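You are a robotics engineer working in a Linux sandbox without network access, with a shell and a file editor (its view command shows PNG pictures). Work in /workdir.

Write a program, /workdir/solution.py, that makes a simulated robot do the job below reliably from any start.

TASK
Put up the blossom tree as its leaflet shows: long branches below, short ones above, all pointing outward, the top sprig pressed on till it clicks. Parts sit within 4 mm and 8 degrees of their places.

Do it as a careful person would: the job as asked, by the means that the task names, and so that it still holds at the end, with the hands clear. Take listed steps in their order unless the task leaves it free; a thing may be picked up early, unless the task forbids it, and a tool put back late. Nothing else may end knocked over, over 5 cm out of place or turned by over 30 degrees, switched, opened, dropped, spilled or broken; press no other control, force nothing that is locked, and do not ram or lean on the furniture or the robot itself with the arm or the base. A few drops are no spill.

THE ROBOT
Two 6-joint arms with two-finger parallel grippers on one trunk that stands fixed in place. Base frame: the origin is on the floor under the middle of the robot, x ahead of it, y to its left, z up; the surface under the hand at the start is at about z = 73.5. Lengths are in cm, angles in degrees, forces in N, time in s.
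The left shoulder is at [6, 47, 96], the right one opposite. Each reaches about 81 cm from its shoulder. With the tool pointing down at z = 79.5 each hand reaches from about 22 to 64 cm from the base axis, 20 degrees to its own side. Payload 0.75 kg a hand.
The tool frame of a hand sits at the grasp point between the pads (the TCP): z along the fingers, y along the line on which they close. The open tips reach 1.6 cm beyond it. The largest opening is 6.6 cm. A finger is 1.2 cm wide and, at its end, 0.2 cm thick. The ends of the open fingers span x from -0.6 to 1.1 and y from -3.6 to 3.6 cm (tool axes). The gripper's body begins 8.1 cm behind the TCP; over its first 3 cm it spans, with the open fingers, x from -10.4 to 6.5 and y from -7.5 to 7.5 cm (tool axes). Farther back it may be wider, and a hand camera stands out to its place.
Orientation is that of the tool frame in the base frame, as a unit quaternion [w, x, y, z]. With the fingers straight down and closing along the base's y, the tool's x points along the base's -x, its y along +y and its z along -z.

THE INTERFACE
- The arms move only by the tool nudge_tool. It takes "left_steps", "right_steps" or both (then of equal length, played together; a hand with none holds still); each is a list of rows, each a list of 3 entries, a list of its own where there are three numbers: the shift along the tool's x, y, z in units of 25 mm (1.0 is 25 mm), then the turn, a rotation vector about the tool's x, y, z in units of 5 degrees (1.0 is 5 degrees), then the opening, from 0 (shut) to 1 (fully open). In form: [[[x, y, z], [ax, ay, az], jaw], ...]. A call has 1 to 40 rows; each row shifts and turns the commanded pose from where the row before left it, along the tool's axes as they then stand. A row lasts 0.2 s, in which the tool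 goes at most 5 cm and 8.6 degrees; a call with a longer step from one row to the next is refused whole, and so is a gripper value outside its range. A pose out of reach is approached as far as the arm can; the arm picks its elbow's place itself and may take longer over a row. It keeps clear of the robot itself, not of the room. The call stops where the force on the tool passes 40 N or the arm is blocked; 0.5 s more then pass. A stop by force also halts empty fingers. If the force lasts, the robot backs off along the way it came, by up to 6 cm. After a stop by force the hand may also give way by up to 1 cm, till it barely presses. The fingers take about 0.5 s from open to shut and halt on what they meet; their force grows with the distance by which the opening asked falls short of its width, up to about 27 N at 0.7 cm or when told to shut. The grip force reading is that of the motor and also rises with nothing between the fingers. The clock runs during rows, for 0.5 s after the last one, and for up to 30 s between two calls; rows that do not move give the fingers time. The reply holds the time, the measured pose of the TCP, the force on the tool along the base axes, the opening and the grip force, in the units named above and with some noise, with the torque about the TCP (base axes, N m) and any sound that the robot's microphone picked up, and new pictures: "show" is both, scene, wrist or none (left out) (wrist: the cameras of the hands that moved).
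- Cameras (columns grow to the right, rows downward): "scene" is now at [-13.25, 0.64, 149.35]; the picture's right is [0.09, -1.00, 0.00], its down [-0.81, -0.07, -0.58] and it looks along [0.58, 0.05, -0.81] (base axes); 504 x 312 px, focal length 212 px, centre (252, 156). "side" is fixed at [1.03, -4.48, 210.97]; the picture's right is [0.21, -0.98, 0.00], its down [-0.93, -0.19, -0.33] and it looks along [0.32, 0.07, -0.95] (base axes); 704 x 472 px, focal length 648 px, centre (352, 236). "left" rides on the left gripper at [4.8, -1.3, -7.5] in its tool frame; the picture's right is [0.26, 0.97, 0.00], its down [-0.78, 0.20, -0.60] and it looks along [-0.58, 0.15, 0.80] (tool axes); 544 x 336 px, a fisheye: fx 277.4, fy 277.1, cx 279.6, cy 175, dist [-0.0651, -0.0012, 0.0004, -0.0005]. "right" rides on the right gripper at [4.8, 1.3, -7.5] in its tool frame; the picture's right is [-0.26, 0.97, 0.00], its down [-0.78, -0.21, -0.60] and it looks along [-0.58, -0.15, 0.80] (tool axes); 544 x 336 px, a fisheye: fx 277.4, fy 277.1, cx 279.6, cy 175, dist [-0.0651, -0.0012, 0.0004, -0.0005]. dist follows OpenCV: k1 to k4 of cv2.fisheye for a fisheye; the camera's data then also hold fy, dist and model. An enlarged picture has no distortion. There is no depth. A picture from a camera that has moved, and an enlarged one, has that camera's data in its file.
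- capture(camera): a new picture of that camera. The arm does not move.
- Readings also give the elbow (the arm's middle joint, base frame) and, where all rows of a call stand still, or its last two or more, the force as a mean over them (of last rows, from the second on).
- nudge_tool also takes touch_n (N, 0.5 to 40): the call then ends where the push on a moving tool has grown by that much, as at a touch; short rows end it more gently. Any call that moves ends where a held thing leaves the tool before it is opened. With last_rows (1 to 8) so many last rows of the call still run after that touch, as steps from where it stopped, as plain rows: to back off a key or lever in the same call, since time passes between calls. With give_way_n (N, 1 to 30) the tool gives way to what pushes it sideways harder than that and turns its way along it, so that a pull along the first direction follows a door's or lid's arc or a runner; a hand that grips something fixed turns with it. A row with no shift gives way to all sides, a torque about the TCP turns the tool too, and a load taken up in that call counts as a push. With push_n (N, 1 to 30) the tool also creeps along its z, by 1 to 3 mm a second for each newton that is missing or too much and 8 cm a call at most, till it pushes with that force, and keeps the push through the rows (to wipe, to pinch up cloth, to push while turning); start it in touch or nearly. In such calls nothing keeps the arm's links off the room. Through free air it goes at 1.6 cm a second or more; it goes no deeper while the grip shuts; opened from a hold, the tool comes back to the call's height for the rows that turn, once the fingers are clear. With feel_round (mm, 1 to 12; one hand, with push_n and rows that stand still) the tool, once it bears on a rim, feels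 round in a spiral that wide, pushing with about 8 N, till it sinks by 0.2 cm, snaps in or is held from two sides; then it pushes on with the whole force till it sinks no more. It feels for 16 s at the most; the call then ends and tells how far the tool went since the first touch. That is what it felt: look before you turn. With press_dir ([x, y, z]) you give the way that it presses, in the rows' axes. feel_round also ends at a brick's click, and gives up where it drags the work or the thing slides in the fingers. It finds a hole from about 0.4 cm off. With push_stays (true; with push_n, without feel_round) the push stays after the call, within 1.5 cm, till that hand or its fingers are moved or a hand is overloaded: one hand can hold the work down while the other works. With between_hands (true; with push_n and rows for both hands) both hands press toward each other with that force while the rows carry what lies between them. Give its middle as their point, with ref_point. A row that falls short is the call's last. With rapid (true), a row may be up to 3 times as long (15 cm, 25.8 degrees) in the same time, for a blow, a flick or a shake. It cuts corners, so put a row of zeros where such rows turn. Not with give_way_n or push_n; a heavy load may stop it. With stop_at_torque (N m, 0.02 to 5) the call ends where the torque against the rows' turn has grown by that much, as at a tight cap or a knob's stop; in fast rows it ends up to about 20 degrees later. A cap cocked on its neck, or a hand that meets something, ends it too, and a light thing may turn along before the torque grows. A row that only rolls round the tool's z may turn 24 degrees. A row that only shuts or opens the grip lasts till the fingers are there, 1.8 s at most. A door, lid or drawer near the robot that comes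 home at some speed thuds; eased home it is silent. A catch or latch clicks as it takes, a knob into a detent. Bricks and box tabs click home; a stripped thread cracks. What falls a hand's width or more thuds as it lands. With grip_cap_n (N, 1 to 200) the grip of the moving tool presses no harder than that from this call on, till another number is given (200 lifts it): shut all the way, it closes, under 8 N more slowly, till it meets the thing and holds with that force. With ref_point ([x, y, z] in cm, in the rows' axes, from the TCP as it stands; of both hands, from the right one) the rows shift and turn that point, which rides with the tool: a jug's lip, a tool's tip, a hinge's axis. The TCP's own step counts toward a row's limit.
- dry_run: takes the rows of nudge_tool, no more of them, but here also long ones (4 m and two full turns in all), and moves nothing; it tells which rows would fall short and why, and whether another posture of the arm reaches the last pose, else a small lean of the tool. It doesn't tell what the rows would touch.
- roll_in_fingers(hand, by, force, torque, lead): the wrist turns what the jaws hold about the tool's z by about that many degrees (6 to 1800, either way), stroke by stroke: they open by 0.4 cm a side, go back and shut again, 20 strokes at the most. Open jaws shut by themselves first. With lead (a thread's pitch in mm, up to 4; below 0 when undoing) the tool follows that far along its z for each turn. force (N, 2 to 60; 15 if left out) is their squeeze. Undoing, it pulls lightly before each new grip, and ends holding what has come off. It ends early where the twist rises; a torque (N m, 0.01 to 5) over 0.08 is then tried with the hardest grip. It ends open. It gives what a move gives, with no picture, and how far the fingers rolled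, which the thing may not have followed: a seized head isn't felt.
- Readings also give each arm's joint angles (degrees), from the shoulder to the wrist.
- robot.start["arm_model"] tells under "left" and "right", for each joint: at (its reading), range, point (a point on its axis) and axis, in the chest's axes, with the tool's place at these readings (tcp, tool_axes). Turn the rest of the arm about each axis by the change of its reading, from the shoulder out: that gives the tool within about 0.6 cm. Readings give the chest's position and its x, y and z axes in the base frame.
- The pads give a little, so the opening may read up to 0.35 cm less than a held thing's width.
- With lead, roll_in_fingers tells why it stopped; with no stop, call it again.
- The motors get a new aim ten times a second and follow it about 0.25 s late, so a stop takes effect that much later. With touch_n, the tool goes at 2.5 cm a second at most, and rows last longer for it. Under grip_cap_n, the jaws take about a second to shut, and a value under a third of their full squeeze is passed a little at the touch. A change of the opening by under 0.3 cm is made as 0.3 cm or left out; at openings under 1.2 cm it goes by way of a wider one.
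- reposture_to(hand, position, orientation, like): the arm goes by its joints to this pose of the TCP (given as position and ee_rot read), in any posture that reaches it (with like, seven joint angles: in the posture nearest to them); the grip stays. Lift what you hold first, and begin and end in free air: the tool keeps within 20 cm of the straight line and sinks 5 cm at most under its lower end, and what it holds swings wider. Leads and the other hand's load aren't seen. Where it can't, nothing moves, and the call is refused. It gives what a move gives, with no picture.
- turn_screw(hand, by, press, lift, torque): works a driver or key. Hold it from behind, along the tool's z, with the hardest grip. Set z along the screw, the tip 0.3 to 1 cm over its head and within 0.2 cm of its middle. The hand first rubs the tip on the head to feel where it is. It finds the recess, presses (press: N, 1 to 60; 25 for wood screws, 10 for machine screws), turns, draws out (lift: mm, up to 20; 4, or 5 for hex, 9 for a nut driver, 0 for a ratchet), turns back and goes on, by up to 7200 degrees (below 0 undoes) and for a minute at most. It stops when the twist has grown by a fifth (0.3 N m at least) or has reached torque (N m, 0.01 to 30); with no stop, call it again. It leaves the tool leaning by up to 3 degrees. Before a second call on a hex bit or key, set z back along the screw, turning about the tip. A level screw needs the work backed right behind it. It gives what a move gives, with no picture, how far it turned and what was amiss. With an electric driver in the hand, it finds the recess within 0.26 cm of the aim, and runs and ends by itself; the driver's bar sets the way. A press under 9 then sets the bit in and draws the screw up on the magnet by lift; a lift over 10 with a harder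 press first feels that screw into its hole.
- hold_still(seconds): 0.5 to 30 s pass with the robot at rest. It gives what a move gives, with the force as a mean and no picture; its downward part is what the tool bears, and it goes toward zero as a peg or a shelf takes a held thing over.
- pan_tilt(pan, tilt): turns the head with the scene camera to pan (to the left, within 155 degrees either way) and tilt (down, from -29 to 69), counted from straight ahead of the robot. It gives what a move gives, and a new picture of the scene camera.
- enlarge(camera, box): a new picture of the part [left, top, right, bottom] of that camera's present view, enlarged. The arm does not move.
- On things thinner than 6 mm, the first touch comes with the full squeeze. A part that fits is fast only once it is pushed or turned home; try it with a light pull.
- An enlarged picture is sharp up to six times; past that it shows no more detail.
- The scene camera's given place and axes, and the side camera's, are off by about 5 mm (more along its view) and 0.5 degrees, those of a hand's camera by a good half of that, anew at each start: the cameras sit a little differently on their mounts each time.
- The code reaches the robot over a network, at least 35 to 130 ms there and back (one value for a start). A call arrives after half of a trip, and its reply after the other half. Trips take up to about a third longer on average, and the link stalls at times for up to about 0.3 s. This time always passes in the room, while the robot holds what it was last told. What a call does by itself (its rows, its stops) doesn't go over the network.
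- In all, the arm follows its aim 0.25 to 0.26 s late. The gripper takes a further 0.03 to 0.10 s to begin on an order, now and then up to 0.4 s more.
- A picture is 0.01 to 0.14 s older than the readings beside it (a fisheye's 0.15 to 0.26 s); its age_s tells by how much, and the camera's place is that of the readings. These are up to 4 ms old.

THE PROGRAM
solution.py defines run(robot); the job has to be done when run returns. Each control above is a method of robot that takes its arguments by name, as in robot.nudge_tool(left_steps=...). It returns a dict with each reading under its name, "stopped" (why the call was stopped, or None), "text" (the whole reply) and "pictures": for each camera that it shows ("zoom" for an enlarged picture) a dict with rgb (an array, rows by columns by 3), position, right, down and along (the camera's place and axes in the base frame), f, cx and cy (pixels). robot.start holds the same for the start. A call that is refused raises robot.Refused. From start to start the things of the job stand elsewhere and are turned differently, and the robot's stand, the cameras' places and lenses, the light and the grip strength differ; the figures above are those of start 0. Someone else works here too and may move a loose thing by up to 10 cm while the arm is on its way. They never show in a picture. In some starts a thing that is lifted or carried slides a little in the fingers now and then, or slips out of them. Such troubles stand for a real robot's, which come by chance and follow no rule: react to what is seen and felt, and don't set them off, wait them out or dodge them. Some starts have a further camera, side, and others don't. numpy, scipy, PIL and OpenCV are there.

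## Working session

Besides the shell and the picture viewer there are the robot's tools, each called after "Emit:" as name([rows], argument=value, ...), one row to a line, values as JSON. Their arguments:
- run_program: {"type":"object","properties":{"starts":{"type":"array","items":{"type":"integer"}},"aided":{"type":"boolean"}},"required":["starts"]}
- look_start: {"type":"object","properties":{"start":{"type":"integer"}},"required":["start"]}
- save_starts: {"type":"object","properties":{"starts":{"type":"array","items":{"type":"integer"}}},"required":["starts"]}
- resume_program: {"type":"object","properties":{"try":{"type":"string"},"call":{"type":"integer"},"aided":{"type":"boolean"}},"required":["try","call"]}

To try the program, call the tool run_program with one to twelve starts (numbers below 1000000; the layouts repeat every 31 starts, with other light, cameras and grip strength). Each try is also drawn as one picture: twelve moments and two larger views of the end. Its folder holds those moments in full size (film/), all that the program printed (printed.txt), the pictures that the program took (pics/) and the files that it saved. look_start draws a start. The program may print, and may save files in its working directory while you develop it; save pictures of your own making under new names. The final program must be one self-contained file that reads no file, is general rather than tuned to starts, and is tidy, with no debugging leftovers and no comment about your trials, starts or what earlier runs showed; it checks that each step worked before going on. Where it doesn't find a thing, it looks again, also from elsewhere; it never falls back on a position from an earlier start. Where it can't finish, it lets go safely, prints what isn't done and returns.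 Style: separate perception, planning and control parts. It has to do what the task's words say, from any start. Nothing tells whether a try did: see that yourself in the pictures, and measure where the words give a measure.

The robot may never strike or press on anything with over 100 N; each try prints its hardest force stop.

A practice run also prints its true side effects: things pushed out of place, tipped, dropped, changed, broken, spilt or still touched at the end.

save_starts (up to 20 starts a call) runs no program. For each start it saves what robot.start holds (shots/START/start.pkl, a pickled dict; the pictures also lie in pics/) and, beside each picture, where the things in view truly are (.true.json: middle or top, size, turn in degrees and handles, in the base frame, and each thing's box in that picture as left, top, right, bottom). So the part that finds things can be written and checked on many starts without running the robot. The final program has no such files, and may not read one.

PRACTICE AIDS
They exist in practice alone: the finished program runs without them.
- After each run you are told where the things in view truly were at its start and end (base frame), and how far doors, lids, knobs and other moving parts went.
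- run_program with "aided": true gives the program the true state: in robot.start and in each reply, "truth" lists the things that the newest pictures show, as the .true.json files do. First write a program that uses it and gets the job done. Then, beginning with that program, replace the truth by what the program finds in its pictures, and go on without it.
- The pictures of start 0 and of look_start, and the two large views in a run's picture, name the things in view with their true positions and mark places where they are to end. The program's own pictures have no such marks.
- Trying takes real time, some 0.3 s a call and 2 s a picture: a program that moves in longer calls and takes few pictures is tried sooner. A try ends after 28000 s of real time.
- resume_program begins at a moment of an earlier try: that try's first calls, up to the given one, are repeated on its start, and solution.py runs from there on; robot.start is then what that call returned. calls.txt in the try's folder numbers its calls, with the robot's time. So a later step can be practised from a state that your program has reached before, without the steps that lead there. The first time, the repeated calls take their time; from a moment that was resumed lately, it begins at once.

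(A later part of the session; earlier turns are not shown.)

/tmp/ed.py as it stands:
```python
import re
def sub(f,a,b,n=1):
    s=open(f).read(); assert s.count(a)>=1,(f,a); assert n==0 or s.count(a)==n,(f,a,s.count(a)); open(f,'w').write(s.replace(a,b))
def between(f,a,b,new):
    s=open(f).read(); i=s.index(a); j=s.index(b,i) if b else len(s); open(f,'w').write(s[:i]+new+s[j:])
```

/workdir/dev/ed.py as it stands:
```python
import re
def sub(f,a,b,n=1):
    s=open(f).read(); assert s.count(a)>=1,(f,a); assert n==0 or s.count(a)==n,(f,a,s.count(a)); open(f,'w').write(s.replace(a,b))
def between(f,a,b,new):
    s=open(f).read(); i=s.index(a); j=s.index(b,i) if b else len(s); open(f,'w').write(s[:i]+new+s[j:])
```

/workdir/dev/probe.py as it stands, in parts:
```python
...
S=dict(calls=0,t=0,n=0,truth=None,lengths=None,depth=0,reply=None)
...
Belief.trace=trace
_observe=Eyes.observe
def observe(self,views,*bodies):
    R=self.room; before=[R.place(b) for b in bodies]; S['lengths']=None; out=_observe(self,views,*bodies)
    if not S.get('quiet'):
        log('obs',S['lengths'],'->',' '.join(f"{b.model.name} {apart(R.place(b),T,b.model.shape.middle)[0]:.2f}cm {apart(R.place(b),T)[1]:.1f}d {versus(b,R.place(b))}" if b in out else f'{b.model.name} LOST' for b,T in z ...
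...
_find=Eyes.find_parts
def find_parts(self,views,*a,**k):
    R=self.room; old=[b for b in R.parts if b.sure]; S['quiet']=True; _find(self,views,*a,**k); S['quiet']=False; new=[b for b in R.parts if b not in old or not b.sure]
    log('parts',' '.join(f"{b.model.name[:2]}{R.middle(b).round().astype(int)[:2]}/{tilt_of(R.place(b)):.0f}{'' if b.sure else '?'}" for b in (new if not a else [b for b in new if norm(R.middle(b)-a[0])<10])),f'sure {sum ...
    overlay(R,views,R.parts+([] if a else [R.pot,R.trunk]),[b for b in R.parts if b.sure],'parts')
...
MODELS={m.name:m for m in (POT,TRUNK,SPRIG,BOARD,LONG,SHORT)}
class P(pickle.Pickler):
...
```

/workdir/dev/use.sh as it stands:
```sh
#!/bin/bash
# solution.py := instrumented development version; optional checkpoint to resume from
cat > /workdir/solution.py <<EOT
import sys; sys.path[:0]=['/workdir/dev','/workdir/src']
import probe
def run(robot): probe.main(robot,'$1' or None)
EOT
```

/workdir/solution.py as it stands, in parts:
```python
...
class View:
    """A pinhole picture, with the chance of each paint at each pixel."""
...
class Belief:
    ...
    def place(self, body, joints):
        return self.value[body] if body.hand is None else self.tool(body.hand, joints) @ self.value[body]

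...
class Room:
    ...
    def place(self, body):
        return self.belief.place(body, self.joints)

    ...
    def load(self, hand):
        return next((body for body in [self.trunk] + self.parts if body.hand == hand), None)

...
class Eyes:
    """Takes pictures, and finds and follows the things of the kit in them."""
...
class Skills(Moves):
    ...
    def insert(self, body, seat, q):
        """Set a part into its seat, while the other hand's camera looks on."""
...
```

```bash
cd /workdir; cat src/j_eyes.py; sed -n 1,110p src/f_vision.py
```

```text
from g_world import *

HEAD_PAN, HEAD_TILT, TILE = -3, 50, (105, 65)
GOOD_MATCH = 0.55
LEAST_EDGE = {"pot": 25, "trunk": 20, "long": 4.5, "short": 4.0, "sprig": 2.5}
STANDING, IN_SEAT = spread([0.15, 0.15, 0.03], [0.3, 0.3, 1]), spread([0.04, 0.04, 0.4], 1.5)


class Eyes:
    """Takes pictures, and finds and follows the things of the kit in them."""

    def __init__(self, robot, room):
        self.robot, self.room = robot, room
        self.lenses = {camera: robot.start["pictures"][camera] for camera in HANDS}
        self.tints = {camera: [] for camera in (*HANDS, "scene")}

    def turn_head(self, pan=0.0, tilt=0.0):
        self.lenses["scene"] = self.robot.pan_tilt(pan=HEAD_PAN + pan, tilt=HEAD_TILT + tilt)["pictures"]["scene"]

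    def eye(self, camera):
        lens, room = self.lenses[camera], self.room
        base = room.tool(camera) @ camera_mount(camera) if camera in HANDS else frame(lens["position"], lens["along"], lens["right"])
        return base @ room.belief.value[camera]

    def spots(self, camera, points):
        """Where points lie in the camera's plain picture."""
        lens, X = self.lenses[camera], apply(inv(self.eye(camera)), points)
        radius = np.hypot(X[:, 0], X[:, 1]) + 1e-9
        angle = np.minimum(np.arctan2(radius, X[:, 2]), 1.4)
        bent = angle * (1 + lens["dist"][0] * angle ** 2 + lens["dist"][1] * angle ** 4) if camera in HANDS else np.tan(angle)
        return [lens["cx"], lens["cy"]] + X[:, :2] * (lens["f"] * bent / radius)[:, None]

    def enlarge(self, camera, box):
        return self.robot.enlarge(camera=camera, box=[int(edge) for edge in box])["pictures"]["zoom"]

    def view(self, camera, picture, distance):
        tint = board_tint(picture["rgb"])
        self.tints[camera] += [] if tint is None else [tint]
        tint = np.median(self.tints[camera] or self.tints["scene"] or [BOARD_TINT], 0)
        return View(picture, camera, tint, distance, dict(self.room.joints), dict(self.room.openings))

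    def shoot(self, camera, centre, radius):
        """An enlarged view of a ball of the room, in a list; empty if the camera does not face it."""
        eye, size = self.eye(camera), np.array(self.lenses[camera]["rgb"].shape[1::-1])
        distance = apply(inv(eye), centre)[2]
        if distance < 3:
            return []
        spots = self.spots(camera, apply(frame(centre, centre - eye[:3, 3], eye[:3, 0]), circle(radius, 0)))
        rim = [60, 0] if camera in HANDS else [0, 0]
        low, high = np.maximum(spots.min(0), rim), np.minimum(spots.max(0), size - rim)
        if (high - low).min() < 20:
            return []
        return [self.view(camera, self.enlarge(camera, np.r_[low, high]), distance)]

    def panorama(self):
        """The whole table in one sharp view, joined from enlarged tiles of the scene camera."""
        spots = self.spots("scene", grid([22, 82], [-48, 40], [74, 84]))
        low, high = np.maximum(spots.min(0), 0), np.minimum(spots.max(0), self.lenses["scene"]["rgb"].shape[1::-1])
        corners = grid(*[np.linspace(a, b - size, int(np.ceil((b - a) / (size - 1)))).astype(int) for a, b, size in zip(low, high, TILE)])
        tiles = [self.enlarge("scene", np.r_[corner, corner + TILE]) for corner in corners]
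        centres = np.array([[tile["cx"], tile["cy"]] for tile in tiles])
        centre = centres.max(0)
        size = (centre - centres.min(0) + tiles[0]["rgb"].shape[1::-1]).astype(int)
        rgb = np.zeros((size[1], size[0], 3), np.uint8)
        for tile, offset in zip(tiles, centre - centres):
            cv2.warpAffine(tile["rgb"], np.c_[np.eye(2), offset], size.tolist(), rgb, cv2.INTER_LINEAR, cv2.BORDER_TRANSPARENT)
        return self.view("scene", {**tiles[0], "rgb": rgb, "cx": centre[0], "cy": centre[1]}, 98)

    def shots(self, views):
        return [(view, self.room.belief.camera(view)) for view in views]

    def fronts(self, view, without):
        """What may stand in front of a thing in this view."""
        return self.room.things(without, view.joints) + self.room.hands(HANDS, view.joints, view.openings)

    def screens(self, views, without):
        return [view.screen(self.fronts(view, without) + [(BLOCKS, self.room.place(self.room.board))], camera) for view, camera in self.shots(views)]

    def best_fit(self, views, guesses, screens, prior=None):
        """Of guesses (model, pose), the one whose edges and colours suit best: score, model, pose, and edge lengths."""
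        shots, fits = self.shots(views), []
        for model, T in guesses:
            T, (matched, open_) = snap(model, shots, T, screens)
            score = agreement(model, shots, T[None], 0.15)[0] + 0.5 * matched - 0.15 * open_ + (prior or self.gravity(model))(T[None])[0]
            fits.append((score, model, T, np.array([matched, open_])))
        return max(fits, key=lambda fit: fit[0])

    def near(self, belief, views, body, screens):
        """The best pose for a body within its doubt."""
        model, T = body.form, belief.place(body, views[-1].joints)
        middle, A = apply(T, model.shape.middle), belief.sway(views[-1], body)
        doubt = A @ belief.cov @ A.T + np.diag(spread(0.06, 0.4) ** 2)
        firmness = np.linalg.inv(doubt)

        def prior(poses):
            d = np.c_[apply(poses, [model.shape.middle])[:, 0] - middle, rotvec(poses[:, :3, :3] @ T[:3, :3].T)]
            return -0.4 * np.sqrt(np.einsum("ni,ij,nj->n", d, firmness, d) + 4)

        fit = self.best_fit(views, [(model, T)], screens, prior)
        if fit[3][0] < 0.78 * fit[3][1]:
            for view, camera in self.shots(views):
                view.uncover()
                view.cover(self.fronts(view, [body]), camera, apply(inv(camera), middle)[2] - 1, -0.05)
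            steps = RANDOM.multivariate_normal(np.zeros(6), doubt, 2000) * RANDOM.uniform(0, 2, (2000, 1))
            poses = jiggle(np.repeat(T[None], len(steps), 0), model.shape.middle, steps)
            poses, _ = climb(model, self.shots(views), poses, prior, np.minimum(np.sqrt(np.diag(doubt)), spread(0.5, 9)), 15)
            fit = max(fit, self.best_fit(views, [(model, guess) for guess in poses[:3]], screens, prior), key=lambda fit: fit[0])
        return fit[2]

    def observe(self, views, *bodies):
        """Refine the poses of bodies from views; returns those that were found where they were thought to be."""
        room = self.room
        if not views:
            return []
        for body in bodies:
            squashed = body.model is SPRIG and body.hand and room.openings[body.hand] < CAP_WIDTH - 0.2
            body.form = SPRIG.squeezed(room.belief.value[body][1, :3], (room.openings[body.hand] + 0.12) / CAP_WIDTH) if squashed else body.model
        screens = {body: self.screens(views, [body]) for body in bodies}
        guesses = {body: self.near(room.belief, views, body, screens[body]) for body in bodies}
        pairs = [(view, body, hides) for body in bodies for view, hides in zip(views, screens[body])]
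        while pairs:
            belief, lengths = room.belief.trace(pairs, guesses)
            good = (lengths[:, 0] > 0.35 * lengths[:, 1]) & (lengths[:, 0] > 1)
            for body in bodies:
                own = np.array([pair[1] is body for pair in pairs])
                matched, open_ = lengths[own].sum(0)
                good &= ~own | (matched > max(GOOD_MATCH * open_, LEAST_EDGE[body.model.name]))
            if good.all():
                room.belief = belief
                break
            pairs = [pair for pair, keep in zip(pairs, good) if keep]
        return [body for body in bodies if any(pair[1] is body for pair in pairs)]

    def track(self, views, doubts):
        """Observe bodies that may each have moved by some doubt, or by much more if need be; True if all were seen."""
        before = self.room.belief
        seen = list(doubts)
        for _ in range(2):
            self.room.belief = before.copy()
            for body, sigma in doubts.items():
                self.room.belief.loosen(body, sigma * (1 if body in seen else 4), body.grasp.point if body.hand else None)
            seen = self.observe(views, *doubts)
            if len(seen) == len(doubts):
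                return True
        return False

    def track_in_seat(self, views, body, seat):
        """Observe a part that has been let go in a seat, where only its height is in doubt; True if it was seen there."""
        host = self.room.host(body.model)
        if not self.track(views, {host: STANDING}):
            return False
        self.room.belief.tie(body, host, seat, IN_SEAT)
        return bool(self.observe(views, body))

    def presence(self, views, body):
        """How much of the body (cm2) the colours show where it is thought to be, less what they show to be otherwise."""
        self.clear_known(views, [body])
        return agreement(body.model, self.shots(views), self.room.place(body)[None], 0.15)[0] if views else 0.0

    def check_tree(self, views):
        """Strike off the mounted parts that the colours show to be gone."""
        room = self.room
        for index, seat in list(room.mounted.items()):
            del room.mounted[index]
            part = room.add(PLACES[index][0], room.place(room.trunk) @ seat, IN_SEAT)
            if self.presence(views, part) > -2:
                room.mounted[index] = seat
            room.forget(part)

    def find_board(self, view):
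        t, (x, y) = np.linspace(-1, 1, 14), BOARD_HALF
        rim = np.r_[np.c_[np.full(14, -x), y * t], np.c_[25 * t - 6, np.full(14, y)], np.c_[25 * t - 6, np.full(14, -y)]]
        outward = np.repeat([[-1, 0], [0, 1], [0, -1]], 14, 0)
        X = np.r_[np.c_[rim - outward, np.zeros(len(rim))], np.c_[rim + 1.2 * outward, np.full(len(rim), TABLE_TOP - BOARD_TOP)]]
        poses = upright(grid(np.arange(46, 76, 0.7), np.arange(-22, 16, 0.7), [BOARD_TOP], np.arange(-7.5, 8, 1.5)))
        contrast = view.blurred(view.layer("board") - view.layer("table") - view.layer("bark"), 0.7)
        seen = view.read(contrast[None], 0, view.pixel(apply(inv(self.room.belief.camera(view)) @ poses, X)))
        score = seen[:, :len(rim)].mean(1) - seen[:, len(rim):].mean(1)
        if score.max() > 0.6:
            board, T = self.room.board, poses[score.argmax()]
            self.room.belief.put(board, T, spread([1, 1, 0.02], [0.02, 0.02, 1]))
            self.room.belief, _ = self.room.belief.trace([(view, board, None)], {board: T}, (1, 0.6, 0.3, 0.2))

    def field(self, heights):
        """Points of a grid over the board and the table round it, outside the leaflet."""
        X = grid(np.arange(-37, 22, 0.5), np.arange(-48, 45, 0.5), heights)
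        return apply(self.room.place(self.room.board), X[(X[:, 0] < 10) | (np.abs(X[:, 1]) > 21)])

    def resting(self, model, turns, spot, eye):
        """Poses that rest on the board with the model's coloured part where the eye sees the spot."""
        T, balls, heart = turns.copy(), carry(turns, model.shape.balls), apply(turns, [model.heart])[:, 0]
        height = BOARD_TOP - 0.2 - (balls[..., 2] - balls[..., 3]).min(-1) + heart[:, 2]
        T[:, :3, 3] = eye + (spot - eye) * ((height - eye[2]) / (spot[2] - eye[2]))[:, None] - heart
        return T

    def gravity(self, model):
        def prior(T):
            gap = 0 * T[:, 0, 0] if model is TRUNK and self.room.planted else self.room.floor_gap(model, T)
            return -3 * np.maximum(-gap - 0.3, 0) - 1.5 * np.clip(gap - 0.3, 0, 3)
        return prior

    def clear_known(self, views, without=()):
        for view, camera in self.shots(views):
            view.uncover()
            view.cover(self.fronts(view, without) + [(LEAFLET, self.room.place(self.room.board))], camera)

    def adopt(self, views, body, fit, sigma):
        """Take a fitted pose for the body's, if its edges bear that out."""
        _, _, T, (matched, open_) = fit
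        self.room.belief.put(body, T, sigma)
        return matched > GOOD_MATCH * open_ and bool(self.observe(views, body))

    def find_pot(self, views):
        pot, shots = self.room.pot, self.shots(views)
        self.room.forget(pot)
        self.clear_known(views)
        for spot in patches(shots, "moss", self.field([MOSS_TOP]), 3, 2):
            around = np.arange(-3, 3.1, 0.5)
            poses = upright(grid(spot[0] + around, spot[1] + around, [BOARD_TOP], np.arange(-45, 45, 5)))
            poses, _ = climb(POT, shots, poses, lambda T: 0, spread([0.5, 0.5, 0], [0, 0, 6]), 15)
            fit = self.best_fit(views, [(POT, T) for T in poses[:2]], self.screens(views, [pot]))
            level = upright([[*fit[2][:2, 3], BOARD_TOP, yaw_of(fit[2])]])[0]
            if self.adopt(views, pot, (0, POT, level, fit[3]), spread([0.6, 0.6, 0.03], [0.1, 0.1, 4])):
                return
        self.room.forget(pot)

    def trunk_guesses(self, shots):
        """Likely poses of the trunk, standing or lying, where its sockets show."""
        spots = patches(shots, "socket", self.field([3, 6, 9, 12] if len(shots) > 1 else [8]), 0.7, 7)
        if not spots:
            return []
        spot, around, poses = np.median(spots, 0), np.arange(-4, 4.1, 1), []
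        standing, lying = np.array([turn(2, yaw) for yaw in range(0, 360, 8)]), all_turns()[np.abs(all_turns()[:, 2, 2]) < 0.6]
        for turns, offsets in ((standing, around), (lying, around[1::2])):
            resting = self.resting(TRUNK, turns, spot, shots[0][1][:3, 3])
            poses += list(climb(TRUNK, shots, np.concatenate([shift(x, y) @ resting for x, y in grid(offsets, offsets)]), self.gravity(TRUNK))[0][:2])
        poses = np.array([climb(TRUNK, shots, (T @ turn(2, 90 * k))[None], self.gravity(TRUNK), keep=6)[0][0] for T in poses for k in range(4)])
        return poses[np.argsort(-agreement(TRUNK, shots, poses, 0.15))[:5]]

    def find_trunk(self, views):
        room = self.room
        room.forget(room.trunk)
        for potted in [True] * (room.planted and room.known(room.pot)) + [False]:
            self.clear_known(views)
            poses = room.place(room.pot) @ np.array(TRUNK_SEATS) if potted else self.trunk_guesses(self.shots(views))
            if len(poses):
                fit = self.best_fit(views, [(TRUNK, T) for T in poses], self.screens(views, [room.trunk, "mounted"]))
                if self.adopt(views, room.trunk, fit, spread(0.5, 4)):
                    room.planted = potted
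                    return
                room.forget(room.trunk)

    def hanging(self, point, spot):
        """Poses in all orientations with a point of the thing at the spot."""
        poses = all_turns().copy()
        poses[:, :3, 3] = spot - apply(poses, [point])[:, 0]
        return poses

    def blossom_guesses(self, shots, spot):
        """For each kind of part, likely poses with its blossoms at the spot."""
        guesses, stands = [], self.room.place(self.room.board) @ STANDS
        for model in (LONG, SHORT, SPRIG):
            poses = self.hanging(model.heart, spot) if len(shots) > 1 else self.resting(model, all_turns(), spot, shots[0][1][:3, 3])
            guesses += [(model, T) for T in climb(model, shots, poses, self.gravity(model))[0][:3]]
            if model is not SPRIG:
                score = agreement(model, shots, stands, 0.4) - 99 * (np.linalg.norm(apply(stands, [model.heart])[:, 0] - spot, axis=1) > 8)
                guesses += [(model, stands[score.argmax()])] * int(score.max() > 0)
        return guesses

    def peg_guesses(self, shots, spot):
        poses = self.hanging([0, 0, -BRANCH_PEG / 2], spot)
        return [(model, T) for model in (LONG, SHORT) for T in climb(model, shots, poses, self.gravity(model), spread(0.2, 9))[0][:2]]

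    def find_parts(self, views, centre=None, radius=7.5):
        """Find the loose parts that aren't known for sure: all from one far view, or those round a point from close views.

        A part is sure once close views bear its edges out, and for as long as no view's colours speak against it."""
        room, shots, close = self.room, self.shots(views), centre is not None
        for part in room.loose():
            part.sure = part.sure and self.presence(views, part) > -1
        old = [(part, room.place(part)) for part in room.loose() if not (part.sure or close and norm(room.middle(part) - centre) > radius)]
        X = centre + grid(*[np.arange(-radius, radius, 0.5)] * 3) if close else self.field([2])
        X = X[(np.linalg.norm((X - centre)[:, :2], axis=1) < radius) & (X[:, 2] > TABLE_TOP)] if close else X
        lots, found = [[(part.model, T)] for part, T in old], []
        for part, _ in old:
            room.forget(part)
        for _ in range(2):
            self.clear_known(views)
            lots += [self.blossom_guesses(shots, spot) for spot in patches(shots, "bloom", X, 1.5, 3 if close else 12)]
            lots += [self.peg_guesses(shots, spot) for spot in patches(shots, "peg", X, 0.35, 2 * close)]
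            screens = self.screens(views, [])
            for _, model, T, _ in sorted((self.best_fit(views, lot, screens) for lot in lots), key=lambda fit: -fit[0]):
                whole, blossoms = (agreement(model, shots, T[None], 0.15, paint)[0] for paint in (None, "bloom"))
                if whole > 1.5 and blossoms > 0.3 and clearance(room.things(), carry(T, model.shape.balls), 0) > -0.9:
                    found.append(room.add(model, T, spread(0.4, 6)))
                    for view, camera in shots:
                        view.cover([(model.shape, T)], camera)
            lots = []
        for part, T in old:
            if agreement(part.model, shots, T[None], 0.15)[0] > -1 and clearance(room.things(), carry(T, part.model.shape.balls), 0) > -0.5:
                room.add(part.model, T, spread(0.4, 6))
        for part in found:
            part.sure = close and bool(self.observe(views, part))
from e_kit import *

# For each paint, with the board at BOARD_TINT: mean and spread of lightness ln(G), warmth ln(R/B) and hue ln(RB/GG),
# then the slopes of warmth on lightness, of hue on lightness and of hue on warmth.
BOARD_TINT = np.array([0.23, -0.37, 4.75])
COLOURS = {
    "bark": (4.08, 0.74, -0.07, 0.27, 0.07, 0.03, -0.14, -0.0, -0.16),
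    "peg": (4.49, 0.2, -0.04, 0.24, 0.07, 0.024, -0.19, -0.0, -0.09),
    "bloom": (4.44, 1.72, -1.16, 0.41, 0.19, 0.182, 0.03, -0.15, -0.71),
    "socket": (4.47, 0.42, -0.98, 0.42, 0.15, 0.151, -0.13, 0.04, -0.07),
    "moss": (4.52, 0.55, -0.87, 0.23, 0.12, 0.124, 0.02, -0.05, -0.16),
    "glaze": (4.09, -0.27, 0.24, 0.24, 0.21, 0.045, 0.08, -0.1, -0.15),
    "holder": (4.38, 0.76, -0.14, 0.36, 0.08, 0.034, -0.21, 0.01, -0.23),
    "board": (4.75, 0.6, -0.14, 0.21, 0.05, 0.022, -0.07, -0.03, -0.11),
    "table": (4.03, 0.81, 0.1, 0.23, 0.14, 0.032, -0.39, -0.01, -0.17),
    "finger": (3.52, 0.28, -0.01, 0.37, 0.15, 0.054, -0.18, -0.04, -0.15),
    "paper": (5.19, 0.17, -0.05, 0.22, 0.06, 0.023, -0.1, -0.0, -0.22),
    "hole": (2.3, 0.6, -0.1, 0.35, 0.5, 0.3, 0, 0, 0),
}
LOOK_ALIKES = {"bark": [("holder", 0.25), ("table", 0.15)], "socket": [("moss", 0.5)], "moss": [("socket", 0.5)], "glaze": [("peg", 0.5), ("paper", 0.5)],
               "peg": [("paper", 0.4)]}
CLOSE_ENOUGH, EDGE_SPACING = 0.045, 3.0


def sample(image, uv):
    uv = uv.astype(np.float32, copy=False)
    return cv2.remap(image, uv[..., 0], uv[..., 1], cv2.INTER_LINEAR, borderMode=cv2.BORDER_REPLICATE)


def tints(rgb):
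    L = np.log(rgb.astype(np.float32) + 4)
    return np.stack([L[..., 0] - L[..., 1], L[..., 2] - L[..., 1], L[..., 1]], -1)


def board_tint(rgb):
    """The colour of the board in a picture, or None if it shows little of it."""
    t = tints(cv2.blur(rgb, (5, 5))[::4, ::4]).reshape(-1, 3)
    hue = t[:, 0] + t[:, 1]
    board = (hue < -0.04) & (hue > -0.3) & (t[:, 0] > 0.04) & (t[:, 1] < -0.18) & (t[:, 2] > 4.1)
    return np.median(t[board], 0) if board.mean() > 0.2 else None


class View:
    """A pinhole picture, with the chance of each paint at each pixel."""

    def __init__(self, picture, camera, tint, distance, joints, openings):
        self.camera, self.joints, self.openings = camera, joints, openings
        self.f, self.centre = picture["f"], np.array([picture["cx"], picture["cy"]]) - 0.5
        self.given = frame(picture["position"], picture["along"], picture["right"])
        self.size, self.scale = np.array(picture["rgb"].shape[1::-1]), self.f / distance
        self.smooth = cv2.GaussianBlur(picture["rgb"].astype(np.float32), (0, 0), 0.8)
        self.shrink = min(0.75, 14 / self.scale)
        small = cv2.resize(self.smooth, None, fx=self.shrink, fy=self.shrink, interpolation=cv2.INTER_AREA)
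        r, b, light = np.moveaxis(tints(small) - (tint - BOARD_TINT).astype(np.float32), -1, 0)
        features = light, np.minimum(r - b, 1.8), cv2.GaussianBlur(np.maximum(r + b, -1.3), (0, 0), 0.5)
        chance = {}
        for paint, numbers in COLOURS.items():
            mean, sigma, slope = np.reshape(numbers, (3, 3)).astype(np.float32)
            light, warmth, hue = (x - m for x, m in zip(features, mean))
            miss = sum((x / s) ** 2 for x, s in zip((light, warmth - slope[0] * light, hue - slope[1] * light - slope[2] * warmth), sigma))
            chance[paint] = (1 + miss / 8) ** -5.5 / sigma.prod()
        total = sum(chance.values())
        self.chance = np.array([(chance[paint] + sum(share * chance[twin] for twin, share in LOOK_ALIKES.get(paint, ()))) / total for paint in PAINTS])
        self.uncover()

    def pixel(self, X):
        return self.centre + self.f * X[..., :2] / np.maximum(X[..., 2:], 1)

    def holds(self, uv, margin=3):
        return ((uv > margin) & (uv < self.size - 1 - margin)).all(-1)

    def layer(self, paint):
        return self.chance[PAINTS.index(paint)]

    def blurred(self, image, cm):
        return cv2.GaussianBlur(image, (0, 0), cm * self.scale * self.shrink)

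    def read(self, stack, layer, uv):
        """Values from a stack of maps, each point from its own layer."""
        spot = np.clip((uv + 0.5) * np.float32(self.shrink) - 0.5, 0, np.array(stack.shape[:0:-1], np.float32) - 1)
        spot[..., 1] += layer * stack.shape[1]
        return sample(stack.reshape(-1, stack.shape[2]), spot)

    def depth(self, things, camera, swell=0.0):
        """A rough map of the distance to the things (shape, pose)."""
        depth = np.full(self.chance.shape[1:], 999, np.float32)
        balls = np.concatenate([np.zeros((0, 4))] + [carry(inv(camera) @ T, shape.balls) for shape, T in things])
        balls = balls[balls[:, 2] > balls[:, 3] + 3]
        balls = balls[np.argsort(-balls[:, 2])]
        spots = np.round((self.pixel(balls[:, :3]) + 0.5) * self.shrink - 0.5).astype(int)
        for spot, (_, _, z, radius) in zip(spots.tolist(), balls):
            cv2.circle(depth, spot, int(max(radius + swell, 0) * self.f / z * self.shrink), z, -1)
        return depth

    def screen(self, things, camera):
        """A test of which points, in the camera's frame, lie behind or inside the things."""
        depth = self.depth(things, camera, -0.05)[None]

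        def hides(Y):
            inside = clearance(things, np.c_[apply(camera, Y), np.zeros(len(Y))][:, None], 0.0) < -0.15
            return inside | (self.read(depth, 0, self.pixel(Y)[None])[0] < Y[:, 2] - 0.3)
        return hides

    def uncover(self):
        self.covered, self.maps = np.zeros(self.chance.shape[1:], bool), {}

    def cover(self, things, camera, nearer_than=900, swell=0.25):
        """Take the pixels of things already known out of the search."""
        self.covered, self.maps = self.covered | (self.depth(things, camera, swell) < nearer_than), {}
```

```bash
cd /workdir; df -h . | tail -1; du -sh runs; cat > /tmp/e.py <<'E'
import sys; sys.path.insert(0,'/workdir/dev')
from ed import *
f='/workdir/dev/probe.py'
sub(f,'''_observe=Eyes.observe
def observe(self,views,*bodies):
    R=self.room; before=[R.place(b) for b in bodies]; S['lengths']=None; out=_observe(self,views,*bodies)
''','''_vinit=View.__init__
def vinit(self,*a): _vinit(self,*a); self.args=a
View.__init__=vinit
def frozen(eyes,*a):
    f=io.BytesIO(); P(f).dump((eyes.room,a)); return f.getvalue()
def dump(state,views,tag):
    if S.get('offline'): return
    os.makedirs('dump',exist_ok=True)
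    pickle.dump((state,[({**v.args[0],'rgb':cv2.imencode('.png',v.args[0]['rgb'])[1]},*v.args[1:]) for v in views]),open(f"dump/{S['calls']:04d}_{tag}.pkl",'wb'))
def undump(file):
    class U(pickle.Unpickler):
        def persistent_load(s,k): return MODELS[k]
    state,views=pickle.load(open(file,'rb')); room,a=U(io.BytesIO(state)).load(); E=Eyes.__new__(Eyes); E.room=room; S['offline']=True
    return E,[View({**v[0],'rgb':cv2.imdecode(v[0]['rgb'],1)},*v[1:]) for v in views],a
_observe=Eyes.observe
def observe(self,views,*bodies):
    R=self.room; before=[R.place(b) for b in bodies]; S['lengths']=None; state=frozen(self,*bodies); out=_observe(self,views,*bodies)
    if len(out)<len(bodies) and not S.get('quiet'): dump(state,views,'lost')
''')
sub(f,'''S['quiet']=True; _find(self''','''dump(frozen(self,*a),views,'parts'); S['quiet']=True; _find(self''')
E
dev/py /tmp/e.py; dev/use.sh; cat solution.py
```

```text
/dev/vda        252G  2.7G   79G   4% /
1.1G	runs
import sys; sys.path[:0]=['/workdir/dev','/workdir/src']
import probe
def run(robot): probe.main(robot,'' or None)
```

Emit:
run_program(starts=[1,13,19,4])

```text
start 1: the program ran to its end; ended at 1434 s after 879 calls; force stops 0; side effects: none; picture: runs/021_start1/film.png
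truly, at the start (base frame, cm): blue glazed pot middle [54.0, -4.1, 77.1], turned -107.0 degrees; tree trunk middle [34.8, -12.1, 79.8], turned -85.0 degrees; long branch middle [36.2, 18.9, 78.8], turned 88.0 degrees; long branch middle [45.4, 18.6, 78.8], turned 88.0 degrees; long branch middle [54.6, 18.4, 78.8], turned 88.0 degrees; long branch middle [63.8, 18.1, 78.8], turned 88.0 degrees; short branch middle [63.9, -21.6, 76.4], turned 143.0 degrees; short branch middle [38.0, -26.0, 75.5], turned 97.0 degrees; short branch middle [53.6, -19.2, 76.3], turned -93.0 degrees; top sprig middle [43.2, -11.5, 75.5], turned -108.0 degrees; blossom tree work board middle [61.1, -1.7, 75.4], turned -92.0 degrees
truly, at the end (base frame, cm): blue glazed pot middle [51.0, -5.8, 77.1], turned -105.0 degrees; tree trunk middle [51.0, -5.8, 85.0], turned -104.0 degrees; long branch middle [42.1, -11.2, 86.6], turned -149.0 degrees; long branch middle [59.9, -0.5, 86.4], turned 31.0 degrees; long branch middle [45.6, 3.1, 87.4], turned 121.0 degrees; long branch middle [56.4, -14.8, 87.2], turned -59.0 degrees; short branch middle [49.3, -11.6, 91.5], turned -104.0 degrees; short branch middle [56.9, -5.4, 92.3], turned 6.0 degrees; short branch middle [46.2, -2.3, 91.9], turned 146.0 degrees; top sprig middle [51.1, -5.6, 95.8], turned 71.0 degrees
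truly, parts that move: red gift box right front ear turns from 90 (shut) to 0 (open) degrees: -0 at the start, -0 to -0 on the way, -0 at the end; red gift box front wall turns from 90 (shut) to 0 (open) degrees: 0 at the start, 0 to 0 on the way, 0 at the end; red gift box left front ear turns from 90 (shut) to 0 (open) degrees: -0 at the start, -0 to -0 on the way, -0 at the end
Setback: the long is not where it was.
Setback: the long is not where it was.
Setback: the long is not where it was.
Setback: the long is not where it was.
Setback: the long is not where it was.
Setback: the long is not where it was.
Setback: the long is not where it was.
Setback: the left hand was held up on its way.
Setback: the long is not where it was.
Setback: the left arm did not get where it was sent.
Setback: the left hand was held up on its way.
Setback: the fingers missed the long.
Setback: the left hand was held up on its way.
Setback: the right arm can't reach that far.
Setback: the right arm did not get where it was sent.
Setback: the short can't be made out in the hand.
Setback: the tree is not where it was slid to.
DONE
off 0.00/0.0 0.00/0.0 0.00/0.0 0.00/0.0 0.00/0.0 0.00/0.0 0.00/0.0 0.00/0.0 cpu 234 wall 1704

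start 13: the program ran to its end; ended at 842 s after 506 calls; force stops 0; side effects: none; picture: runs/021_start13/film.png
truly, at the start (base frame, cm): blue glazed pot middle [60.2, -7.2, 77.1], turned -3.0 degrees; tree trunk middle [41.0, -5.9, 82.7], turned -159.0 degrees; long branch middle [33.1, 19.9, 75.4], turned -119.0 degrees; long branch middle [42.4, 25.6, 75.3], turned 69.0 degrees; long branch middle [53.6, 7.1, 75.9], turned 97.0 degrees; long branch middle [63.9, 25.0, 75.8], turned 125.0 degrees; short branch middle [36.6, -24.6, 76.4], turned 86.0 degrees; short branch middle [43.8, -20.6, 78.7], turned -88.0 degrees; short branch middle [52.3, -20.4, 78.7], turned -88.0 degrees; top sprig middle [38.4, 5.0, 75.5], turned 92.0 degrees; blossom tree work board middle [59.9, -1.5, 75.4], turned -88.0 degrees
truly, at the end (base frame, cm): blue glazed pot middle [53.2, -8.1, 77.1], turned -4.0 degrees; tree trunk middle [53.2, -8.1, 85.0], turned 87.0 degrees; long branch middle [45.4, -15.0, 86.4], turned -138.0 degrees; long branch middle [46.2, -0.3, 87.2], turned 132.0 degrees; long branch middle [60.1, -15.9, 87.4], turned -48.0 degrees; long branch middle [61.0, -1.2, 86.6], turned 42.0 degrees; short branch middle [47.4, -9.6, 92.3], turned -163.0 degrees; short branch middle [53.7, -2.2, 91.5], turned 87.0 degrees; short branch middle [58.6, -10.7, 91.9], turned -23.0 degrees; top sprig middle [53.0, -8.3, 95.8], turned -133.0 degrees
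truly, parts that move: red gift box right front ear turns from 90 (shut) to 0 (open) degrees: -0 at the start, -0 to -0 on the way, -0 at the end; red gift box front wall turns from 90 (shut) to 0 (open) degrees: 0 at the start, 0 to 0 on the way, 0 at the end; red gift box left front ear turns from 90 (shut) to 0 (open) degrees: -0 at the start, -0 to -0 on the way, -0 at the end
Setback: the left arm stopped: stopped in row 8 (left hand): the held thing left the tool; the commanded pose is now the measured one.
Setback: the right arm finds no free way.
Setback: the right arm did not get where it was sent.
DONE
off 0.00/0.0 0.00/0.0 0.00/0.0 0.00/0.0 0.00/0.0 0.00/0.0 0.00/0.0 0.00/0.0 cpu 123 wall 1031

start 19: the program ran to its end; ended at 1339 s after 734 calls; force stops 0; side effects: none; picture: runs/021_start19/film.png
truly, at the start (base frame, cm): blue glazed pot middle [63.9, -15.2, 77.1], turned 75.0 degrees; tree trunk middle [53.0, 1.5, 78.8], turned -65.0 degrees; long branch middle [35.5, 18.1, 75.4], turned 116.0 degrees; long branch middle [43.3, 19.0, 75.4], turned 44.0 degrees; long branch middle [54.8, 12.0, 78.8], turned 92.0 degrees; long branch middle [64.0, 12.3, 78.8], turned 92.0 degrees; short branch middle [36.2, -29.0, 76.0], turned 128.0 degrees; short branch middle [50.0, -29.5, 76.4], turned 108.0 degrees; short branch middle [58.0, -33.7, 76.3], turned -100.0 degrees; top sprig middle [47.8, -18.7, 75.5], turned -148.0 degrees; blossom tree work board middle [62.4, -7.7, 75.4], turned -88.0 degrees
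truly, at the end (base frame, cm): blue glazed pot middle [50.9, -7.8, 77.1], turned 80.0 degrees; tree trunk middle [50.9, -7.7, 85.0], turned -9.0 degrees; long branch middle [59.4, -1.6, 87.2], turned 36.0 degrees; long branch middle [44.8, 0.7, 86.4], turned 126.0 degrees; long branch middle [42.5, -13.9, 87.4], turned -144.0 degrees; long branch middle [57.1, -16.2, 86.6], turned -54.0 degrees; short branch middle [56.8, -8.9, 91.5], turned -9.0 degrees; short branch middle [47.8, -12.8, 91.9], turned -119.0 degrees; short branch middle [50.0, -1.8, 92.3], turned 101.0 degrees; top sprig middle [50.9, -7.5, 95.8], turned 88.0 degrees
truly, parts that move: red gift box left front ear turns from 90 (shut) to 0 (open) degrees: -0 at the start, -0 to -0 on the way, -0 at the end; red gift box front wall turns from 90 (shut) to 0 (open) degrees: 0 at the start, 0 to 0 on the way, 0 at the end; red gift box right front ear turns from 90 (shut) to 0 (open) degrees: -0 at the start, -0 to -0 on the way, -0 at the end
Setback: the tree is not where it was slid to.
Setback: the tree is not where it was slid to.
Setback: the right hand was held up on its way.
Setback: the long is not where it was.
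Setback: the long is not where it was.
Setback: the right arm finds no free way.
Setback: the right arm finds no free way.
Setback: the right arm finds no free way.
Setback: the right arm finds no free way.
Setback: the sprig can't be made out in the hand.
Setback: the sprig can't be made out in the hand.
Setback: the sprig is not where it was.
DONE
off 0.00/0.0 0.00/0.0 0.00/0.0 0.00/0.0 0.00/0.0 0.00/0.0 0.00/0.0 0.00/0.0 cpu 251 wall 1646

start 4: the program ran to its end; ended at 1462 s after 833 calls; force stops 0; side effects: none; picture: runs/021_start4/film.png
truly, at the start (base frame, cm): blue glazed pot middle [56.6, -32.9, 77.1], turned -120.0 degrees; tree trunk middle [43.1, -8.2, 82.9], turned -89.0 degrees; long branch middle [37.1, 8.0, 75.4], turned -99.0 degrees; long branch middle [50.0, 11.8, 78.8], turned 91.0 degrees; long branch middle [59.2, 12.0, 78.8], turned 91.0 degrees; long branch middle [68.4, 12.1, 78.8], turned 91.0 degrees; short branch middle [41.3, -20.3, 75.8], turned 41.0 degrees; short branch middle [42.0, -39.6, 75.5], turned -114.0 degrees; short branch middle [76.1, -33.9, 76.0], turned 105.0 degrees; top sprig middle [51.2, -16.2, 75.5], turned 180.0 degrees
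truly, at the end (base frame, cm): blue glazed pot middle [56.7, -32.7, 77.1], turned -119.0 degrees; tree trunk middle [56.7, -32.7, 85.0], turned -119.0 degrees; long branch middle [53.8, -22.7, 87.4], turned 106.0 degrees; long branch middle [59.5, -42.7, 87.2], turned -74.0 degrees; long branch middle [46.6, -35.5, 86.6], turned -164.0 degrees; long branch middle [66.7, -29.8, 86.4], turned 16.0 degrees; short branch middle [62.5, -33.9, 92.3], turned -9.0 degrees; short branch middle [52.9, -28.0, 91.9], turned 131.0 degrees; short branch middle [53.5, -37.8, 91.5], turned -119.0 degrees; top sprig middle [56.8, -32.5, 95.8], turned 48.0 degrees
truly, parts that move: red gift box left front ear turns from 90 (shut) to 0 (open) degrees: -0 at the start, -0 to -0 on the way, -0 at the end; red gift box front wall turns from 90 (shut) to 0 (open) degrees: 0 at the start, 0 to 0 on the way, 0 at the end; red gift box right front ear turns from 90 (shut) to 0 (open) degrees: -0 at the start, -0 to -0 on the way, -0 at the end; red gift box right outer wall turns from 90 (shut) to 0 (open) degrees: 0 at the start, 0 to 0 on the way, 0 at the end
Setback: the left hand was held up on its way.
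Setback: the left hand was held up on its way.
Setback: the long can't be made out in the hand.
Setback: the left hand was held up on its way.
Setback: the left arm did not get where it was sent.
Setback: the left hand was held up on its way.
Setback: the left hand was held up on its way.
Setback: the left hand was held up on its way.
Setback: the long can't be made out in the hand.
Setback: the left hand was held up on its way.
Setback: the left hand was held up on its way.
Setback: the left arm did not get where it was sent.
DONE
off 0.00/0.0 0.00/0.0 0.00/0.0 0.00/0.0 0.00/0.0 0.00/0.0 0.00/0.0 0.00/0.0 cpu 208 wall 1635
```

```bash
cd /workdir; grep -E "SETBACK|pick_up|draw_out|hand_over|insert|lay_down|slide|push_in|force|shut|heard" runs/021_start1/log.txt | cut -c1-150 | head -120
```

```text
[72 137s] pick_up sprig right site0 cost 24.8
[77 154s]  slide fetch [-0.01  0.03  0.05] 0.4d F [-5.6, -5.0, 2.3]
[78 155s]  shut right 1.47 33.0
[81 157s] lay_down sprig
[91 173s] pick_up trunk right site0 cost 0.3
[95 187s]  slide fetch [-0.01  0.02  0.07] 0.3d F [-3.1, -2.5, 3.2]
[96 188s]  shut right 2.17 33.4
[99 190s] insert trunk  [42 40 54  1 56 -3]
[123 219s] pick_up long left site0 cost 1.8
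[125 231s]  SETBACK the long is not where it was
[141 250s] pick_up long left site0 cost 1.9
[143 261s]  SETBACK the long is not where it was
[155 277s] pick_up long left site0 cost 2.0
[157 285s]  SETBACK the long is not where it was
[176 317s] pick_up long left site0 cost 3.4
[178 325s]  SETBACK the long is not where it was
[197 351s] pick_up long left site0 cost 3.7
[199 363s]  SETBACK the long is not where it was
[211 379s] pick_up long left site0 cost 4.1
[213 387s]  SETBACK the long is not where it was
[225 401s] pick_up long left site0 cost 3.5
[227 409s]  SETBACK the long is not where it was
[242 423s] pick_up long left site2 cost 4.7
[247 440s]  slide fetch [-0.14  0.14  0.01] 0.4d F [-9.5, 7.1, 2.3]
[248 443s]  shut left 0.94 16.8
[248 443s]  draw_out long
[249 444s]   force left [12.5, -10.2, -8.1] follow
[249 444s]   slide draw_out [-0.13 -0.51  0.49] 0.7d F [12.5, -10.2, -8.1]
[250 446s]   force left [19.1, -14.4, -14.5] follow
[250 446s]   SETBACK the left hand was held up on its way
[250 446s]   slide draw_out [-0.09 -1.38  1.19] 1.3d F [19.1, -14.4, -14.5]
[268 469s] pick_up long left site0 cost 4.8
[270 478s]  SETBACK the long is not where it was
[289 505s] pick_up long left site0 cost 5.0
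[293 522s]  slide fetch [-0.08  0.05  0.  ] 0.4d F [-8.3, 4.5, 1.5]
[294 525s]  shut left 1.36 5.6
[294 525s]  draw_out long
[298 531s]   shut left 1.29 32.9
[300 531s] insert long  [ 43  43  59  11  48 156]
[324 558s] pick_up long left site2 cost 8.2
[325 564s]  SETBACK the left arm did not get where it was sent
[346 597s] pick_up long left site0 cost 9.9
[351 613s]  slide fetch [ 0.14 -0.02 -0.11] 0.4d F [0.9, -1.6, 2.7]
[352 616s]  shut left 1.36 9.1
[352 616s]  draw_out long
[356 623s]   shut left 1.29 33.4
[358 623s] hand_over long site3 [  66   51   65 -125   29 -144] [ 22  -1 115  45  46 -42]
[365 641s]  slide fetch [0.15 0.   0.18] 0.2d F [-4.2, -3.3, 0.7]
[366 643s]  shut right 0.88 32.9
[371 646s] insert long  [ 25  44 100 116  74 -36]
[396 681s] pick_up long left site2 cost 11.1
[401 693s]  slide fetch [ 0.06  0.1  -0.07] 0.3d F [-11.5, 5.3, 2.0]
[402 696s]  shut left 0.98 6.2
[402 696s]  draw_out long
[403 698s]   force left [17.4, -11.0, -9.2] follow
[403 698s]   slide draw_out [-0.05  0.52  0.74] 0.7d F [17.4, -11.0, -9.2]
[404 700s]   force left [14.3, -8.6, -10.3] follow
[404 700s]   SETBACK the left hand was held up on its way
[404 700s]   slide draw_out [-0.34  0.95  1.14] 1.2d F [14.3, -8.6, -10.3]
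[420 728s] pick_up long left site2 cost 10.4
[425 742s]  slide fetch [0.23 0.07 0.01] 0.3d F [-3.4, 3.3, 2.6]
[426 745s]  shut left 1.78 4.8
[428 748s]  SETBACK the fingers missed the long
[440 762s] pick_up long left site2 cost 8.3
[445 775s]  slide fetch [ 0.19  0.08 -0.22] 0.3d F [-3.7, 2.8, 4.1]
[446 778s]  shut left 0.98 7.5
[446 778s]  draw_out long
[450 784s]   shut left 0.91 32.0
[452 784s] insert long  [32 63 32 48 55 32]
[468 811s]   force left [-14.1, 8.5, 1.3] follow
[472 814s]   force left [13.8, -8.6, -1.9] follow
[473 816s]   force left [15.9, -9.3, -2.6] grip
[477 817s] pick_up long left site3 cost 14.9
[482 830s]  slide fetch [-0.13 -0.13  0.06] 0.4d F [-10.5, 7.0, 2.0]
[483 833s]  shut left 0.94 10.9
[483 833s]  draw_out long
[484 835s]   slide draw_out [-0.25 -0.24  0.32] 0.5d F [11.5, -9.3, -5.2]
[485 837s]   force left [16.8, -10.2, -9.4] follow
[485 837s]   slide draw_out [-0.02 -0.76  0.97] 1.0d F [16.8, -10.2, -9.4]
[486 839s]   force left [18.2, -11.5, -11.5] follow
[486 839s]   SETBACK the left hand was held up on its way
[486 839s]   slide draw_out [ 0.03 -1.15  1.55] 1.8d F [18.2, -11.5, -11.5]
[505 863s] pick_up long left site2 cost 15.8
[509 873s]  slide fetch [-0.01 -0.08 -0.1 ] 0.3d F [-9.5, 7.6, 3.8]
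[510 876s]  shut left 0.94 11.1
[510 876s]  draw_out long
[511 877s]   force left [14.0, -11.2, -8.4] follow
[511 877s]   slide draw_out [0.12 0.64 0.53] 0.7d F [14.0, -11.2, -8.4]
[514 882s]   shut left 0.91 33.1
[516 882s] hand_over long site1 [ 23  35  91  54  71 133] [ 63  38  99  20 -32 155]
[522 897s]  slide fetch [ 0.01 -0.1   0.03] 0.2d F [-4.1, -7.4, 2.1]
[523 898s]  shut right 0.66 33.5
[528 901s] hand_over long site0 [ 66  47  81  10 -25  24] [  7  44 128 102  96 -40]
[534 918s]  slide fetch [0.09 0.15 0.12] 0.2d F [-2.6, 1.1, -3.9]
[535 919s]  shut left 1.29 32.8
[540 922s] hand_over long site3 [ 26  31 112  73  63 -67] [ 64  36  79  -5  27 102]
[547 940s]  slide fetch [-0.08  0.01  0.01] 0.1d F [-4.3, -8.7, 0.5]
[548 941s]  shut right 1.05 32.3
[553 944s] insert long  [ 31  41 103 -16 -54  90]
[577 976s] pick_up short right site0 cost 1.1
[581 986s]  slide fetch [0.07 0.04 0.  ] 0.2d F [1.5, -0.2, 2.5]
[582 988s]  shut right 1.29 32.8
[585 990s] insert short  [  50   44   53  -37   53 -122]
[597 1016s]   slide enter [ 0.46 -0.13 -0.22] 0.3d F [6.7, 8.3, 0.6]
[615 1033s] pick_up short right site2 cost 4.0
[619 1043s]  slide fetch [ 0.07 -0.01  0.05] 0.1d F [-6.1, -2.9, 2.9]
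[620 1045s]  shut right 0.94 33.3
[623 1046s] insert short  [  42   49   34   13   79 -100]
[630 1067s]   SETBACK the right arm can't reach that far
[631 1069s]  shut right 0.91 33.0
[645 1080s] hand_over short site1 [ 56  52  73 137  19 -27] [ 20  35  78  36  89 -85]
[653 1100s]  slide fetch [0.01 0.02 0.05] 0.2d F [1.9, -1.0, 1.9]
[654 1102s]  shut left 0.66 33.4
[659 1105s] hand_over short site2 [  33   46   89   79   77 -100] [ 51  33  72  18  62 -94]
[666 1127s]  slide fetch [-0.01 -0.09  0.1 ] 0.2d F [-5.5, -7.8, 0.2]
[667 1128s]  shut right 0.91 33.2
[672 1132s] insert short  [37 45 47 31 69 73]
[682 1152s]   slide enter [-0.11 -0.31  0.33] 0.4d F [0.3, 0.4, -1.2]
[687 1160s]   slide enter [-0.18 -0.28  0.35] 0.1d F [4.8, 4.0, 2.6]
[696 1166s] pick_up short right site2 cost 9.3
```

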